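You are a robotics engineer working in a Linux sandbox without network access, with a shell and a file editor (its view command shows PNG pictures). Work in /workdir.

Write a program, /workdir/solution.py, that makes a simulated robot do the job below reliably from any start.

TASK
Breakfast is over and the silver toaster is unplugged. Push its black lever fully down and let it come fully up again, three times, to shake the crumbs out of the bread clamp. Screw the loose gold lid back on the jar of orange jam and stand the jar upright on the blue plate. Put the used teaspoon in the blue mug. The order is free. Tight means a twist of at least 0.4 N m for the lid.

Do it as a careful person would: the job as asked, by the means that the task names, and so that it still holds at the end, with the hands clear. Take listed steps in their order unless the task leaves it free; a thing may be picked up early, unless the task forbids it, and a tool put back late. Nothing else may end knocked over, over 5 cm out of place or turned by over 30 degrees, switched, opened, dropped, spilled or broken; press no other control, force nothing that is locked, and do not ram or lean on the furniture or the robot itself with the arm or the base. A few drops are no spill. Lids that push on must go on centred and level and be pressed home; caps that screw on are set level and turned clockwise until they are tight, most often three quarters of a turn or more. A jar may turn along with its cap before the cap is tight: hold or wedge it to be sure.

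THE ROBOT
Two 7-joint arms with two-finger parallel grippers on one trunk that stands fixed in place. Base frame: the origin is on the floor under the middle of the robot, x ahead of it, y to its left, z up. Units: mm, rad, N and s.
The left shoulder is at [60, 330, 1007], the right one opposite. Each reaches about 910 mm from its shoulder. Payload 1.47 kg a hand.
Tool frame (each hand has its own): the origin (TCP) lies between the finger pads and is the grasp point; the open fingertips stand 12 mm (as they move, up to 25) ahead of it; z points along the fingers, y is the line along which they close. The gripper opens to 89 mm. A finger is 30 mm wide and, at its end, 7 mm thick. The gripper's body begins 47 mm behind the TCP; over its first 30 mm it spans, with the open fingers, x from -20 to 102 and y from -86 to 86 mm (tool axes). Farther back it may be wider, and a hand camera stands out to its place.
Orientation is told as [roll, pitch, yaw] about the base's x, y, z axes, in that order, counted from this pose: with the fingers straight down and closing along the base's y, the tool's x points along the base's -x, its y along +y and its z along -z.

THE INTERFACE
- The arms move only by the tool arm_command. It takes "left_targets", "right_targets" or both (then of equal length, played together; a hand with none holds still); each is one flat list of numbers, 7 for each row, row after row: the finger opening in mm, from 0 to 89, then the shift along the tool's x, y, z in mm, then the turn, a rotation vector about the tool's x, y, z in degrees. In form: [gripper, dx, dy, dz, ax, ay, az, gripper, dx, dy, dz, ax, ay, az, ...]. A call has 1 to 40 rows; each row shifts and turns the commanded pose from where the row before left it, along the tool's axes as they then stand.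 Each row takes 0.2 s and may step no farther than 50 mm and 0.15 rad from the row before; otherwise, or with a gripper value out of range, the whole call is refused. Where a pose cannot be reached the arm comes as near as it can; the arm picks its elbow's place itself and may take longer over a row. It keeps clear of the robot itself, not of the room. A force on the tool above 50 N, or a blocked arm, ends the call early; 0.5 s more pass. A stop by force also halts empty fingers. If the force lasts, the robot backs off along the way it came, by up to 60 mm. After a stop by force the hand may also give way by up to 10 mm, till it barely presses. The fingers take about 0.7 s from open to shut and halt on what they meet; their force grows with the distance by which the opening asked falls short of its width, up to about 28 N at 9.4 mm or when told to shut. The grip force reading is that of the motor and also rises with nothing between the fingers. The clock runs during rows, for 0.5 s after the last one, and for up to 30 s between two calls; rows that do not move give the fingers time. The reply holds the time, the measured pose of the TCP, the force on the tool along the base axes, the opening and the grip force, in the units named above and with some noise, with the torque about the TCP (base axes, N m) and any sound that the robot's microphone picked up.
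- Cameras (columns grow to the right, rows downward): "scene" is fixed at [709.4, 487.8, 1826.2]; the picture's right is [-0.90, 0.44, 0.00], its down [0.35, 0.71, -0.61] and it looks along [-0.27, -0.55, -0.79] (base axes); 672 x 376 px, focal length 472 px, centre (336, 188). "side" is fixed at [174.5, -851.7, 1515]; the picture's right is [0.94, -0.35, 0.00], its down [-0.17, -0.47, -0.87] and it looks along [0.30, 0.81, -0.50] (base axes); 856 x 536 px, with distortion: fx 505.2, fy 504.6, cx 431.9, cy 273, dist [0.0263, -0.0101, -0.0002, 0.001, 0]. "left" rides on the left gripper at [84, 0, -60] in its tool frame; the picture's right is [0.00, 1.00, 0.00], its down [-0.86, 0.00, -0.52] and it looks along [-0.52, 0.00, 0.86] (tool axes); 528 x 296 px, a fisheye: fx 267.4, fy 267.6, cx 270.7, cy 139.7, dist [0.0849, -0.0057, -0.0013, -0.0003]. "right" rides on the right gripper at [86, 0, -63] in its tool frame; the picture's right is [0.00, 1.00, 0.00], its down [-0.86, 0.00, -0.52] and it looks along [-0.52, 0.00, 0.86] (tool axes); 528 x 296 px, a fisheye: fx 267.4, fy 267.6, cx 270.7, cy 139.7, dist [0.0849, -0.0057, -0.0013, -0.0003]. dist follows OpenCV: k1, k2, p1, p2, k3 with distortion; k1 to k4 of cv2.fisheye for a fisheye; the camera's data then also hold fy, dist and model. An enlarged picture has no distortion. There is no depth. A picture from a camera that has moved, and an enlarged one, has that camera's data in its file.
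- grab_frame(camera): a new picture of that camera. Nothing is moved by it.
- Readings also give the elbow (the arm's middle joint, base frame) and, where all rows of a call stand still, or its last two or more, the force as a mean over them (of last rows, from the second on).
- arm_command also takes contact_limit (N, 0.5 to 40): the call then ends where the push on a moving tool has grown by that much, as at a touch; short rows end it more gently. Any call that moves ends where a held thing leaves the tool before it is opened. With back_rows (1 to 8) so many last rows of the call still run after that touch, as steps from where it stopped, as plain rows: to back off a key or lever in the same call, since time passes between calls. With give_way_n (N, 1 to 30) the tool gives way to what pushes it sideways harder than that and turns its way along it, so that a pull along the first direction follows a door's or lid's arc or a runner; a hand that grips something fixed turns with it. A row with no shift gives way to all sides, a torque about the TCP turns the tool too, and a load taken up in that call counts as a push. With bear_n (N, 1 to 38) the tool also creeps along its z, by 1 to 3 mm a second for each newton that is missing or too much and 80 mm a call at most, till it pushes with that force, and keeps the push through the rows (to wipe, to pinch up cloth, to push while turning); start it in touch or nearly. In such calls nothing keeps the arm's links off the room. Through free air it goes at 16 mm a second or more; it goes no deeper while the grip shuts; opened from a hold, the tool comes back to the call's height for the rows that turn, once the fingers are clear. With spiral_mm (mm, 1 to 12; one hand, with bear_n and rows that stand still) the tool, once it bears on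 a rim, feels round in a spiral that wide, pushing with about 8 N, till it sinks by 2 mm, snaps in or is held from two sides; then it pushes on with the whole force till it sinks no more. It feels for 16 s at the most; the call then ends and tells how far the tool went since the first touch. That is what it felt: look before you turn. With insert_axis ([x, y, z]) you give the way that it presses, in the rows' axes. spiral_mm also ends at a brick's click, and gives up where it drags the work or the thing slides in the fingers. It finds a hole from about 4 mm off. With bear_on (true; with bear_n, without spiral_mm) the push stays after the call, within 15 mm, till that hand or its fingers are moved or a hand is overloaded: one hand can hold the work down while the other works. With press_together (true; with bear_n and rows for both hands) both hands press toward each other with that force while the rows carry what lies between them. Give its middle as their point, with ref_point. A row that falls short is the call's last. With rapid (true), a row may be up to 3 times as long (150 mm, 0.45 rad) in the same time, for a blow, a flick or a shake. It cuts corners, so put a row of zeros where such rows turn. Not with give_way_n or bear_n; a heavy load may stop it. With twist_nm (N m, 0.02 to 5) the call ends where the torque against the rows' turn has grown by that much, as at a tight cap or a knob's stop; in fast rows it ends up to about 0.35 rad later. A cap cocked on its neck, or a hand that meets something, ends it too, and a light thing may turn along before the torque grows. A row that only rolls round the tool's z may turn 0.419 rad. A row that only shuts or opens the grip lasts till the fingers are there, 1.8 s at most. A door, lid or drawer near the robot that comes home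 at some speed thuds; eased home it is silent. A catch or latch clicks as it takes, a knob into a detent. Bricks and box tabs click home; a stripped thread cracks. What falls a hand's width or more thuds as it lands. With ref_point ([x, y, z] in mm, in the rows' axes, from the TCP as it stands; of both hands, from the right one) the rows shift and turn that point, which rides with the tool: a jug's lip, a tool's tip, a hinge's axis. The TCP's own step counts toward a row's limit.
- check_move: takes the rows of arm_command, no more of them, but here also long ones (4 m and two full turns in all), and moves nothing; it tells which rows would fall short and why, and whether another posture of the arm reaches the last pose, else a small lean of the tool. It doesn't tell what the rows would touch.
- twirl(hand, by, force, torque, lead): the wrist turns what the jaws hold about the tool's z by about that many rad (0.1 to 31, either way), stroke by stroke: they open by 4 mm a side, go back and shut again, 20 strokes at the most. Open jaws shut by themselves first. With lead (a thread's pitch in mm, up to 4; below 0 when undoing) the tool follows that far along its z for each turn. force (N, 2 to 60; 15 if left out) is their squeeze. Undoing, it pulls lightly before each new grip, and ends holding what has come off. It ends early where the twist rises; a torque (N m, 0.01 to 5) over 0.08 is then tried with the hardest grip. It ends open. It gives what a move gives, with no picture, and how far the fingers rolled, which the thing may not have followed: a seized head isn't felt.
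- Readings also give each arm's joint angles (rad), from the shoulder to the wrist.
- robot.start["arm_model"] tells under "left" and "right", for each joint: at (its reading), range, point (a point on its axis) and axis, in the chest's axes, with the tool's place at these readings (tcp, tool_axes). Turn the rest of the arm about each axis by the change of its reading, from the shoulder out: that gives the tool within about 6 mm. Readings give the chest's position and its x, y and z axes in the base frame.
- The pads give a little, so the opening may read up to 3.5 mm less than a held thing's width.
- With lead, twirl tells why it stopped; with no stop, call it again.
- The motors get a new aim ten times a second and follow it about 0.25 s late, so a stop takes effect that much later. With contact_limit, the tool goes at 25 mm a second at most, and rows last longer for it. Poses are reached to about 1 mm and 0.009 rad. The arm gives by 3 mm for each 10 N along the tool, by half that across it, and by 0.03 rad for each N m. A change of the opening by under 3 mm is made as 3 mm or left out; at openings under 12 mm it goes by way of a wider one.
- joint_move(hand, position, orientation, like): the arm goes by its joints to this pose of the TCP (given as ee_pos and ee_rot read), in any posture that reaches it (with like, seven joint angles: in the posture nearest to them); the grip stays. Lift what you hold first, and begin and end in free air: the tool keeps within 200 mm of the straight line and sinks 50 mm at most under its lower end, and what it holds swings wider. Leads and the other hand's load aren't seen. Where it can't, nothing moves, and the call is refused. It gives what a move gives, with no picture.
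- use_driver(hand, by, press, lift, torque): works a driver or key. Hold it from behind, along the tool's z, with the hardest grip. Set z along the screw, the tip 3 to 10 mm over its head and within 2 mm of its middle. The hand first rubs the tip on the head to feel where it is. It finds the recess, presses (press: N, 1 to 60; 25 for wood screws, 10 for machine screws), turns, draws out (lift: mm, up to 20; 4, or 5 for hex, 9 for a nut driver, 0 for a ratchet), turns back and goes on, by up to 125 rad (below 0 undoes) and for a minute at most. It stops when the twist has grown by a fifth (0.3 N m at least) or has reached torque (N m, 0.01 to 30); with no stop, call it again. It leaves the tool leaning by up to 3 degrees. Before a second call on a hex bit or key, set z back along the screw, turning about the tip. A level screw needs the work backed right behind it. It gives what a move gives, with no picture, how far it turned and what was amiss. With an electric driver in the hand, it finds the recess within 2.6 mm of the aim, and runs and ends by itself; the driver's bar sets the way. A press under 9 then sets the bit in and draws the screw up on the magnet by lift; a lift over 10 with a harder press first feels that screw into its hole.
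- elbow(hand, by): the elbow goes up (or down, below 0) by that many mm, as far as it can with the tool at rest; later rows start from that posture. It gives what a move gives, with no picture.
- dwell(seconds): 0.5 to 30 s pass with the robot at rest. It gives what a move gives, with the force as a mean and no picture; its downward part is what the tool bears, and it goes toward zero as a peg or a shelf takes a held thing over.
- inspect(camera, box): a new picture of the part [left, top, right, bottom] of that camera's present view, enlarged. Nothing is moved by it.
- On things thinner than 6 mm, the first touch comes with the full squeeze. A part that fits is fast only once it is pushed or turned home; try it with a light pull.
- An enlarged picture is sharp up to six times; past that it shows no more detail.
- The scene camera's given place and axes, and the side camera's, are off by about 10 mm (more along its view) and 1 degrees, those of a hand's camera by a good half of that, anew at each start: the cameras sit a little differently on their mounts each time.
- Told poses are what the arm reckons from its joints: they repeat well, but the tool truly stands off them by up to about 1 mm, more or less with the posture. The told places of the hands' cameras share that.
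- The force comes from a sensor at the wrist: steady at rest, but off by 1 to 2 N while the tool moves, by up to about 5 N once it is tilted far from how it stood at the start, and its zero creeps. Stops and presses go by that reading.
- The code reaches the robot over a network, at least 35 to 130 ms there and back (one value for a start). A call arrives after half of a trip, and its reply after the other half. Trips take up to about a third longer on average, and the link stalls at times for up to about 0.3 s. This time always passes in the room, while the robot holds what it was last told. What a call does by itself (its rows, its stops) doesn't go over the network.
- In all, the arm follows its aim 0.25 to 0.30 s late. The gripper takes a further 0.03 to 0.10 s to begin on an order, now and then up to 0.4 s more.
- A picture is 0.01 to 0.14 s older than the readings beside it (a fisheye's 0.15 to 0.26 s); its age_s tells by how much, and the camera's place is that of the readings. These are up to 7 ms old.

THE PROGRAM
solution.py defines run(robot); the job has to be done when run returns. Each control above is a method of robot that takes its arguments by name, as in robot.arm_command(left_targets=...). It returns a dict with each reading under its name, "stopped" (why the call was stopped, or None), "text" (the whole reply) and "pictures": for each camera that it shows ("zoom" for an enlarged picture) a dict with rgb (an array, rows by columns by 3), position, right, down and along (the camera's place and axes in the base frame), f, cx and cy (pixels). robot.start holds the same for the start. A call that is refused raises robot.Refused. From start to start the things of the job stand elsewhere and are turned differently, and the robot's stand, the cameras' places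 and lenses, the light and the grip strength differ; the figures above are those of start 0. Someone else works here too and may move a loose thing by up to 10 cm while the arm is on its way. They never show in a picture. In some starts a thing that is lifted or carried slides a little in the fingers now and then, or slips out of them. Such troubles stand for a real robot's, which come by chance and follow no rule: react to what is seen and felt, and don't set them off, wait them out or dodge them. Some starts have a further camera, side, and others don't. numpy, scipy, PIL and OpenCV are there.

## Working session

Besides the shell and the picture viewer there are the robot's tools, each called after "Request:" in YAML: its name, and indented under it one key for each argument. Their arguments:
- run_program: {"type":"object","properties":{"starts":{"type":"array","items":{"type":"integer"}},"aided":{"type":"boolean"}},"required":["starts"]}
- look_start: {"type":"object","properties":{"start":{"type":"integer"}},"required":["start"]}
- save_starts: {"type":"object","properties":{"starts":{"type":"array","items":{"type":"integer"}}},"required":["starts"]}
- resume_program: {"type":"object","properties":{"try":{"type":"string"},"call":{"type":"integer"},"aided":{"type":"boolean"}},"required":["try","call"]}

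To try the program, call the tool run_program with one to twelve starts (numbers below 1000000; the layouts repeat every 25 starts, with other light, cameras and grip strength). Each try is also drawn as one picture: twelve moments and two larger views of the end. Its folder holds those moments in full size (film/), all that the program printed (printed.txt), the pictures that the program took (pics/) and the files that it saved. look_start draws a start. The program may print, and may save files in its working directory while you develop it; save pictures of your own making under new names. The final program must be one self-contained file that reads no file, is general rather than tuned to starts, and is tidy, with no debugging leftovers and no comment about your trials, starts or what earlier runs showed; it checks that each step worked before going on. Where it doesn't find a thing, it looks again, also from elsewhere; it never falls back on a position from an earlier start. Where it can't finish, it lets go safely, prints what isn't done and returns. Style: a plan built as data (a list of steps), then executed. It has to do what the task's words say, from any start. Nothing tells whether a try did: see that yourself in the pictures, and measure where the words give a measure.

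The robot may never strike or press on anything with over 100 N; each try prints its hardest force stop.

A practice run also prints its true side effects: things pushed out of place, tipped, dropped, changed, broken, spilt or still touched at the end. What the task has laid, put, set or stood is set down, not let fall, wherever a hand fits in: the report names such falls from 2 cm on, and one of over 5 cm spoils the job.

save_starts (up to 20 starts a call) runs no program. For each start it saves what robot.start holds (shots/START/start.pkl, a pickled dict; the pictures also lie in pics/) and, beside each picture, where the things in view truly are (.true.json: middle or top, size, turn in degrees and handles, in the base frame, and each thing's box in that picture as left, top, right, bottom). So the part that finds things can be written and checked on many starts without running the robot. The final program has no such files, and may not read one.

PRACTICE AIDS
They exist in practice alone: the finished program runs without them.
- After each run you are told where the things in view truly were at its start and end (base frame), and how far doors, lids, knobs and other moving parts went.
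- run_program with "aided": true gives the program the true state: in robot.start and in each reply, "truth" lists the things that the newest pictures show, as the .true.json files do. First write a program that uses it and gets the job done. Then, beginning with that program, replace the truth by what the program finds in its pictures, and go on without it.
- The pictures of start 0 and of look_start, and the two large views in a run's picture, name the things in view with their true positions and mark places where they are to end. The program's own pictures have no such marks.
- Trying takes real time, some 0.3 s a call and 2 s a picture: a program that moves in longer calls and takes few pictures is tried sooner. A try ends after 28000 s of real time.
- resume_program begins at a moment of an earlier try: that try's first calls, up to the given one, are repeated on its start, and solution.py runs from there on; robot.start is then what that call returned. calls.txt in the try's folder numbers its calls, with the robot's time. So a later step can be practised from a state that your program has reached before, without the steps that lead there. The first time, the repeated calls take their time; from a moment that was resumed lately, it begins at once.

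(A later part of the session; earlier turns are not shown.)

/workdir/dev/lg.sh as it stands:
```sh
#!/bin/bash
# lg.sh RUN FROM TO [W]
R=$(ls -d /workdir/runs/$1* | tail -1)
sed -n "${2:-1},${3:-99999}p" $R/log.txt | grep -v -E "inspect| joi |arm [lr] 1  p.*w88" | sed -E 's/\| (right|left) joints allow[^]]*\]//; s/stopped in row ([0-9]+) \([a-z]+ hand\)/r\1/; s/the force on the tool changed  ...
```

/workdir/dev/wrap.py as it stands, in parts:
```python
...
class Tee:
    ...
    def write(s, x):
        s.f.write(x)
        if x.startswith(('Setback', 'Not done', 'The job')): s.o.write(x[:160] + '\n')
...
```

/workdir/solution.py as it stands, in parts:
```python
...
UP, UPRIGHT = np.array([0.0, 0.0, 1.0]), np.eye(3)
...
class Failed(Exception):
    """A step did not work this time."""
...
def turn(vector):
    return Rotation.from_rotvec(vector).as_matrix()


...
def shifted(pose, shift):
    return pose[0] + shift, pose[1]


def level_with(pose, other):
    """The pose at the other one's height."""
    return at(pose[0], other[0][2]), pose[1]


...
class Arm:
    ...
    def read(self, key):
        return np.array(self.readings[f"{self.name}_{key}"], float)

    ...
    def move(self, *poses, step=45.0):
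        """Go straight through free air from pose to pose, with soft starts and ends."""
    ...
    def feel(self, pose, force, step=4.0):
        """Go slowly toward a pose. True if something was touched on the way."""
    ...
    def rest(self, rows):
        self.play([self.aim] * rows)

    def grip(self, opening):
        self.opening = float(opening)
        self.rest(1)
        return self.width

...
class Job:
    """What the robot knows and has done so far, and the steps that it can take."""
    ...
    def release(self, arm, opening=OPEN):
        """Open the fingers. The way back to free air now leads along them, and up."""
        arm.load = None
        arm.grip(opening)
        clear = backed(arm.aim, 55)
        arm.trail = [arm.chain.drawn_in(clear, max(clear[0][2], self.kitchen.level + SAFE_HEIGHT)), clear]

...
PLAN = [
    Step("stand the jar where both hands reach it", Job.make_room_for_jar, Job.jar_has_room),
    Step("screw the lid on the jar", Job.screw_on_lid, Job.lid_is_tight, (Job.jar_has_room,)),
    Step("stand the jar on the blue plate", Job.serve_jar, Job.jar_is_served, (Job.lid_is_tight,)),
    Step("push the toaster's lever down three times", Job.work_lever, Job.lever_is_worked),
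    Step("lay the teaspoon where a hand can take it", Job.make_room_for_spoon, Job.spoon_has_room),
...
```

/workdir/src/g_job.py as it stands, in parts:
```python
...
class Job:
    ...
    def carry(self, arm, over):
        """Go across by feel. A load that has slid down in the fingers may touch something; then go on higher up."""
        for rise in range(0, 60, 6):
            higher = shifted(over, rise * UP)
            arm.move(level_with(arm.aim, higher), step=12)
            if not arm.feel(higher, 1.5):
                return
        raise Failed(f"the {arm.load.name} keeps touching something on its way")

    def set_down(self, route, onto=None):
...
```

```bash
cd /workdir; cat > dev/force_carry.py <<'E'
del PLAN[3:]
_set_down = Job.set_down
def set_down2(self, route, onto=None):
    if not onto or getattr(self, 'forced', False): return _set_down(self, route, onto)
    self.forced = True; arm, (risen, over, down) = route.arm, route.legs[1].poses
    if self.kitchen['plate'][1] > 250:
        print('Setback: (forced low carry)')
        route.legs[1].poses[1] = shifted(over, -22 * UP); return _set_down(self, route, onto)
    arm.move(level_with(arm.aim, risen), step=12)
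    pos = arm.aim[0] + 0.25 * (over[0] - arm.aim[0]); rot = arm.aim[1]; y = rot[:, 1]
    rot = max((turn(s * np.radians(50) * y) @ rot for s in (1, -1)), key=lambda r: -r[2, 2] + 0.1 * r[0, 2])
    arm.move((pos, rot), step=12); arm.grip(89); arm.rest(5); arm.load = None; self.release(arm)
    raise Failed("(forced tip)")
Job.set_down = set_down2
E
cat src/*.py dev/force_carry.py dev/wrap.py > solution.py; python -c "import solution"; rm -rf __pycache__
```

```text
(no output)
```

Request:
run_program:
  starts: [250,260,254]
  aided: true

```text
start 250: the program ran to its end; ended at 477 s after 256 calls; force stops 0; side effects: none; picture: runs/054_start250/film.png
truly, at the start (base frame, mm): toaster lever middle [881.0, 70.0, 1041.0], slid to -0.0 (shut 0.0, open 76.0); apricot jam jar middle [552.0, -107.0, 966.0], turned 132.0 degrees; side plate top [470.0, 205.0, 921.0], turned -168.0 degrees; teaspoon middle [430.0, -412.0, 922.0], turned -80.0 degrees; mug blue top [713.0, -156.0, 922.0], turned 72.0 degrees; side plate middle [470.0, 205.0, 925.0], turned -168.0 degrees; lid middle [500.0, 20.0, 922.0], turned -90.0 degrees
truly, at the end (base frame, mm): toaster lever middle [881.0, 70.0, 1041.0], slid to -0.0 (shut 0.0, open 76.0); apricot jam jar middle [470.0, 205.0, 973.0], turned 154.0 degrees; side plate top [470.0, 205.0, 921.0], turned -168.0 degrees; teaspoon middle [430.0, -412.0, 922.0], turned -80.0 degrees; mug blue top [713.0, -156.0, 922.0], turned 72.0 degrees; third tripod leg middle [405.0, 585.0, 958.0], turned to 2.7 degrees (shut 0.0, open 52.0); lid middle [470.0, 205.0, 1021.0], turned 34.0 degrees; second tripod leg middle [408.0, 572.0, 928.0], turned to 2.2 degrees (shut 0.0, open 52.0); first tripod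 leg middle [404.0, 615.0, 930.0], turned to 7.7 degrees (shut 0.0, open 52.0)
truly, parts that move: toaster lever slides from 0 (shut) to 76 (open) mm: -0 at the start, -0 to -0 on the way, -0 at the end; third tripod leg turns from 0 (shut) to 52 (open) degrees: 2.7 at the start, 2.7 to 2.7 on the way, 2.7 at the end; second tripod leg turns from 0 (shut) to 52 (open) degrees: 2.2 at the start, 2.2 to 2.2 on the way, 2.2 at the end; first tripod leg turns from 0 (shut) to 52 (open) degrees: 7.7 at the start, 7.7 to 7.7 on the way, 7.7 at the end; kettle lid turns from 0 (shut) to 82 (open) degrees: -0 at the start, -0 to -0 on the way, -0 at the end; kettle switch turns from 0 (shut) to 14 (open) degrees: 0 at the start, 0 to 0 on the way, 0 at the end; toaster browning dial turns from 0 (shut) to 250 (open) degrees: 100 at the start, 100 to 100 on the way, 100 at the end; toaster cancel button slides from 0 (shut) to 2 (open) mm: -0 at the start, -0 to -0 on the way, -0 at the end
Setback: the left arm fell short
The job is done.

start 260: the program ran to its end; ended at 468 s after 258 calls; force stops 0; side effects: none; picture: runs/054_start260/film.png
truly, at the start (base frame, mm): toaster lever middle [831.0, 20.0, 1041.0], slid to -0.0 (shut 0.0, open 76.0); apricot jam jar middle [572.0, -194.0, 966.0], turned 45.0 degrees; side plate top [432.0, 200.0, 921.0], turned 86.0 degrees; teaspoon middle [700.0, -189.0, 922.0], turned 130.0 degrees; mug blue top [608.0, -378.0, 922.0], turned 60.0 degrees; third tripod leg middle [355.0, 535.0, 958.0], turned to 2.7 degrees (shut 0.0, open 52.0); first tripod leg middle [354.0, 565.0, 930.0], turned to 7.7 degrees (shut 0.0, open 52.0); second tripod leg middle [358.0, 522.0, 928.0], turned to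 2.2 degrees (shut 0.0, open 52.0); phone tripod middle [541.0, 560.0, 948.0], turned 97.0 degrees; tripod extension middle [590.0, 565.0, 951.0], slid to 0.0 (shut 0.0, open 150.0); tripod thumb screw middle [678.0, 604.0, 956.0], turned to 0.0 degrees (shut 0.0, open 120.0); phone clamp jaw middle [714.0, 580.0, 991.0], slid to -0.0 (shut 0.0, open 28.0); tripod head middle [703.0, 578.0, 947.0], turned to 85.0 degrees (shut 0.0, open 85.0); lid middle [450.0, -30.0, 922.0], turned -90.0 degrees
truly, at the end (base frame, mm): toaster lever middle [831.0, 20.0, 1041.0], slid to -0.0 (shut 0.0, open 76.0); apricot jam jar middle [432.0, 198.0, 973.0], turned 71.0 degrees; side plate top [432.0, 200.0, 921.0], turned 86.0 degrees; teaspoon middle [700.0, -189.0, 922.0], turned 130.0 degrees; mug blue top [608.0, -378.0, 922.0], turned 60.0 degrees; third tripod leg middle [355.0, 535.0, 958.0], turned to 2.7 degrees (shut 0.0, open 52.0); second tripod leg middle [358.0, 522.0, 928.0], turned to 2.2 degrees (shut 0.0, open 52.0); lid middle [432.0, 198.0, 1021.0], turned 38.0 degrees; first tripod leg middle [354.0, 565.0, 930.0], turned to 7.7 degrees (shut 0.0, open 52.0); phone tripod middle [541.0, 560.0, 948.0], turned 97.0 degrees; side plate middle [432.0, 200.0, 925.0], turned 86.0 degrees
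truly, parts that move: toaster lever slides from 0 (shut) to 76 (open) mm: -0 at the start, -0 to -0 on the way, -0 at the end; third tripod leg turns from 0 (shut) to 52 (open) degrees: 2.7 at the start, 2.7 to 2.7 on the way, 2.7 at the end; first tripod leg turns from 0 (shut) to 52 (open) degrees: 7.7 at the start, 7.7 to 7.7 on the way, 7.7 at the end; second tripod leg turns from 0 (shut) to 52 (open) degrees: 2.2 at the start, 2.2 to 2.2 on the way, 2.2 at the end; tripod extension slides from 0 (shut) to 150 (open) mm: 0 at the start, 0 to 0 on the way, 0 at the end; tripod thumb screw turns from 0 (shut) to 120 (open) degrees: 0 at the start, 0 to 0 on the way, 0 at the end; phone clamp jaw slides from 0 (shut) to 28 (open) mm: -0 at the start, -0 to -0 on the way, -0 at the end; tripod head turns from 0 (shut) to 85 (open) degrees: 85 at the start, 85 to 85 on the way, 85 at the end
Setback: (forced tip)
The job is done.

start 254: the program ran to its end; ended at 390 s after 217 calls; force stops 0; side effects: none; picture: runs/054_start254/film.png
truly, at the start (base frame, mm): toaster lever middle [831.0, 120.0, 1041.0], slid to -0.0 (shut 0.0, open 76.0); apricot jam jar middle [556.0, -75.0, 966.0], turned -38.0 degrees; side plate top [421.0, 359.0, 921.0], turned -83.0 degrees; teaspoon middle [468.0, -240.0, 922.0], turned 147.0 degrees; mug blue top [738.0, -223.0, 922.0], turned -89.0 degrees; lid middle [450.0, 70.0, 922.0], turned -90.0 degrees; side plate middle [421.0, 359.0, 925.0], turned -83.0 degrees
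truly, at the end (base frame, mm): toaster lever middle [831.0, 120.0, 1041.0], slid to -0.0 (shut 0.0, open 76.0); apricot jam jar middle [422.0, 358.0, 973.0], turned 6.0 degrees; side plate top [420.0, 362.0, 921.0], turned -83.0 degrees; teaspoon middle [468.0, -240.0, 922.0], turned 147.0 degrees; mug blue top [738.0, -223.0, 922.0], turned -89.0 degrees; lid middle [422.0, 358.0, 1021.0], turned 54.0 degrees; side plate middle [420.0, 362.0, 925.0], turned -83.0 degrees; third tripod leg middle [355.0, 635.0, 958.0], turned to 2.7 degrees (shut 0.0, open 52.0); second tripod leg middle [358.0, 622.0, 928.0], turned to 2.2 degrees (shut 0.0, open 52.0); first tripod leg middle [354.0, 665.0, 930.0], turned to 7.7 degrees (shut 0.0, open 52.0)
truly, parts that move: toaster lever slides from 0 (shut) to 76 (open) mm: -0 at the start, -0 to -0 on the way, -0 at the end; third tripod leg turns from 0 (shut) to 52 (open) degrees: 2.7 at the start, 2.7 to 2.7 on the way, 2.7 at the end; second tripod leg turns from 0 (shut) to 52 (open) degrees: 2.2 at the start, 2.2 to 2.2 on the way, 2.2 at the end; first tripod leg turns from 0 (shut) to 52 (open) degrees: 7.7 at the start, 7.7 to 7.7 on the way, 7.7 at the end; kettle switch turns from 0 (shut) to 14 (open) degrees: 0 at the start, 0 to 0 on the way, 0 at the end; kettle lid turns from 0 (shut) to 82 (open) degrees: -0 at the start, -0 to -0 on the way, -0 at the end; toaster browning dial turns from 0 (shut) to 250 (open) degrees: 100 at the start, 100 to 100 on the way, 100 at the end; toaster cancel button slides from 0 (shut) to 2 (open) mm: -0 at the start, -0 to -0 on the way, -0 at the end
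Setback: (forced low carry)
The job is done.
```

```bash
cd /workdir; cat src/*.py > solution.py; for s in 250 260 254; do echo "-- $s"; dev/lg.sh 054_start$s 1 9999 135 | awk '/forced/{p=1} p{print}' | grep -E "Setback|SURVEY|1\.5\}|'contact_limit': 3|done" | head -16; done
```

```text
-- 250
-- 260
Setback: (forced tip)
== SURVEY level 914.8 bowl 130 handle 60 lean None true [0.0,0.0,1.02]
#215 390s arm l 39 {'contact_limit': 1.5} p[475.2,-78.4,1028.8] F[0.4,0.1,-4.5] T[-0.02,0.06,-0.01] w71.7 STOP r5: touch
#217 403s arm l 39 {'contact_limit': 1.5} p[432.1,198.7,1033.9] F[0.4,0.1,-4.7] T[-0.01,0.05,-0.01] w71.7  
#220 408s arm l 20 {'contact_limit': 3} p[432.2,198.6,1005.0] F[0.0,0.1,-2.6] T[0.0,0.0,-0.01] w71.7 STOP r17: touch
== SURVEY level 914.8 bowl 130 handle 60 lean None true [0.0,0.0,1.0]
The job is done.
-- 254
Setback: (forced low carry)
#172 319s arm l 39 {'contact_limit': 1.5} p[459.4,232.5,1005.4] F[-0.4,0.2,-4.3] T[-0.02,-0.05,-0.02] w71.7 STOP r29: touch
#174 321s arm l 33 {'contact_limit': 1.5} p[457.2,238.2,1013.2] F[0.5,-0.7,-2.6] T[-0.01,-0.08,-0.04] w71.7 STOP r4: touch
#176 329s arm l 32 {'contact_limit': 1.5} p[420.0,358.4,1016.5] F[-0.5,-0.1,-4.6] T[0.01,-0.08,-0.01] w71.7  
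#179 333s arm l 12 {'contact_limit': 3} p[420.3,358.1,1001.7] F[-0.3,0.2,-2.1] T[-0.05,-0.05,0.0] w71.7 STOP r10: touch
== SURVEY level 914.6 bowl 147 handle 270 lean None true [0.0,0.0,1.0]
The job is done.
```

```bash
cd /workdir; cmp <(cat src/*.py) solution.py && echo clean; dev/lg.sh 054_start250 1 9999 170 | grep -B7 -A4 "fell short"; echo; for r in 041_start100 040_start100; do head -c 0 /dev/null; grep -n "^FORCED" runs/$r/solution.py; done; ls runs | grep -E "^03[3-9]|^04[01]"| tr '\n' ' '
```

```text
clean
== near lid [549.5,-108.0,1006.5] err [-1.5,0.0]
#155 296s arm l 14 {'contact_limit': 4} p[549.2,-106.9,994.9] F[0.1,0.3,0.0] T[-0.07,0.02,-0.01] w88.7  
== inplace lid 0.81
#158 299s arm l 1  p[549.1,-107.2,995.2] F[0.9,0.6,0.6] T[-0.01,-0.01,0.0] w71.2  
#159 300s arm l 5  p[549.7,-107.1,1027.7] F[0.0,0.2,-4.8] T[-0.04,0.0,0.0] w71.2  
#160 302s arm l 11  p[538.0,-59.5,1028.4] F[0.4,-0.1,-4.6] T[-0.04,-0.04,0.0] w71.2  | left hand out of reach,approached as far as the arm can: row 7 (row 7: the arm is s
#161 304s arm l 5  p[535.5,-58.0,1027.9] F[0.0,-0.1,-4.9] T[-0.05,-0.08,0.0] w71.2  | left hand out of reach,approached as far as the arm can: row 2 (row 2: the arm is st
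Setback: the left arm fell short
#163 306s arm l 7  p[549.0,-107.3,1026.2] F[-0.1,0.4,-4.8] T[-0.06,-0.01,0.0] w71.2  
#164 311s arm l 18 {'contact_limit': 3} p[549.3,-107.4,995.2] F[0.6,-0.2,-2.6] T[-0.04,0.03,0.0] w71.2 STOP r18: touch
#166 313s arm l 2  p[534.6,-95.0,1046.3] F[0.1,0.3,-0.5] T[-0.06,0.0,-0.02] w88.7  
#167 315s arm l 6  p[512.0,-74.0,1189.5] F[0.2,0.3,0.0] T[-0.05,0.03,-0.01] w88.7  

1518:FORCED = []
1518:FORCED = []
033_start100 034_start100 035_start101 036_start104 037_start103 038_start102 039_start105 040_start100 041_start100 
```

```bash
cd /workdir; python - <<'E'
p='src/g_job.py'; s=open(p).read()
old='''            if not arm.feel(higher, 1.5):
                return
'''
new='''            if not arm.feel(higher, 1.5):
                arm.move(higher)
                return
'''
assert s.count(old)==1; open(p,'w').write(s.replace(old,new))
E
for r in 041_start100 040_start100; do echo $r; head -2 runs/$r/calls.txt; wc -l < runs/$r/calls.txt; grep -m1 -E "^#" runs/$r/log.txt | cut -c1-80; grep -E "^#" runs/$r/log.txt | tail -1 | cut -c1-60; done
(cat src/*.py; echo "FORCED = []"; cat dev/force_jar.py dev/wrap.py) > solution.py; python -c "import solution"; rm -rf __pycache__
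```

```text
041_start100
1 5.3 s joint_move
2 7.0 s joint_move
461
#1 409s joi r 0  p[399.4, -59.7, 1280.1] F[0.2, 0.1, -0.4] T[0.0, 0.04, 0.01] w8
#246 873s joi l 0  p[299.9, 430.4, 1280.3] F[0.0, 0.1, 0.3] 
040_start100
1 5.3 s joint_move
2 7.0 s joint_move
376
#1 365s joi r 0  p[400.0, -59.9, 1279.6] F[0.1, -0.1, -0.2] T[0.03, 0.02, 0.02] 
#193 725s joi l 0  p[300.2, 430.3, 1279.3] F[-0.3, 0.0, -0.2
```

Request:
resume_program:
  try: "041_start100"
  call: 215
  aided: true

```text
start 100: the program ran to its end; ended at 587 s after 97 calls; force stops 0; side effects: none; picture: runs/055_start100/film.png
truly, at the start (base frame, mm): toaster lever middle [881.0, 70.0, 1041.0], slid to -0.0 (shut 0.0, open 76.0); apricot jam jar middle [552.0, -107.0, 966.0], turned 132.0 degrees; side plate top [470.0, 205.0, 921.0], turned -168.0 degrees; teaspoon middle [430.0, -412.0, 922.0], turned -80.0 degrees; mug blue top [713.0, -156.0, 922.0], turned 72.0 degrees; side plate middle [470.0, 205.0, 925.0], turned -168.0 degrees; lid middle [500.0, 20.0, 922.0], turned -90.0 degrees
truly, at the end (base frame, mm): toaster lever middle [881.0, 70.0, 1041.0], slid to -0.0 (shut 0.0, open 76.0); apricot jam jar middle [477.0, 206.0, 973.0], turned -115.0 degrees; side plate top [468.0, 205.0, 921.0], turned -166.0 degrees; teaspoon middle [430.0, -412.0, 922.0], turned -80.0 degrees; mug blue top [713.0, -156.0, 922.0], turned 72.0 degrees; third tripod leg middle [405.0, 585.0, 958.0], turned to 2.7 degrees (shut 0.0, open 52.0); lid middle [477.0, 206.0, 1021.0], turned 123.0 degrees; second tripod leg middle [408.0, 572.0, 928.0], turned to 2.2 degrees (shut 0.0, open 52.0); first tripod leg middle [404.0, 615.0, 930.0], turned to 7.7 degrees (shut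 0.0, open 52.0)
truly, parts that move: toaster lever slides from 0 (shut) to 76 (open) mm: -0 at the start, -0 to -0 on the way, -0 at the end; third tripod leg turns from 0 (shut) to 52 (open) degrees: 2.7 at the start, 2.7 to 2.7 on the way, 2.7 at the end; second tripod leg turns from 0 (shut) to 52 (open) degrees: 2.2 at the start, 2.2 to 2.2 on the way, 2.2 at the end; first tripod leg turns from 0 (shut) to 52 (open) degrees: 7.7 at the start, 7.7 to 7.7 on the way, 7.7 at the end; kettle lid turns from 0 (shut) to 82 (open) degrees: -0 at the start, -0 to -0 on the way, -0 at the end; kettle switch turns from 0 (shut) to 14 (open) degrees: 0 at the start, 0 to 0 on the way, 0 at the end; toaster browning dial turns from 0 (shut) to 250 (open) degrees: 100 at the start, 100 to 100 on the way, 100 at the end; tripod extension slides from 0 (shut) to 150 (open) mm: 0 at the start, 0 to 0 on the way, 0 at the end
Setback-no: lean [0.43, -0.9, 0.03] true [0.44, -0.9, 0.0] jar [552.0, 25.0, 951.0] d 199
Setback-no: lean None true [0.0, 0.0, 1.0] jar [477.0, 206.0, 973.0] d 9
The job is done.
```

```bash
cd /workdir; cat src/*.py > solution.py; dev/lg.sh 055_start100 1 9999 150 | grep -E "Setback|1\.5\}|'contact_limit': 3|done|Not" | head -24
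```

```text
#36 475s arm l 20 {'contact_limit': 3} p[439.8,-39.9,939.1] F[-0.4,0.3,0.8] T[0.0,-0.03,0.0] w0.0 STOP r17: touch
Setback-no: lean [0.43,-0.9,0.03] true [0.44,-0.9,0.0] jar [552.0,25.0,951.0] d 199
#55 524s arm r 39 {'contact_limit': 1.5} p[468.8,205.3,1028.0] F[0.0,-1.0,-4.8] T[0.15,0.0,0.1] w69.8  
#59 529s arm r 17 {'contact_limit': 3} p[468.2,205.0,1005.2] F[0.2,-0.4,-3.1] T[0.14,0.05,0.08] w69.8 STOP r15: touch
Setback-no: lean None true [0.0,0.0,1.0] jar [477.0,206.0,973.0] d 9
The job is done.
```

```bash
cd /workdir; cat src/*.py > solution.py; python -c "import solution"; rm -rf __pycache__; cp solution.py dev/solution_v3.py; awk 'length>120' solution.py | wc -l; grep -n -i -E "print\(|open\(|pickle|truth|forced|debug" solution.py; tail -3 solution.py
```

```text
0
1510:            print(f"Setback: {setback}")
1514:    print("Not done: " + "; ".join(undone) if undone else "The job is done.")
        job.withdraw()
    undone = [step.what for step in PLAN if not step.holds(job)]
    print("Not done: " + "; ".join(undone) if undone else "The job is done.")
```

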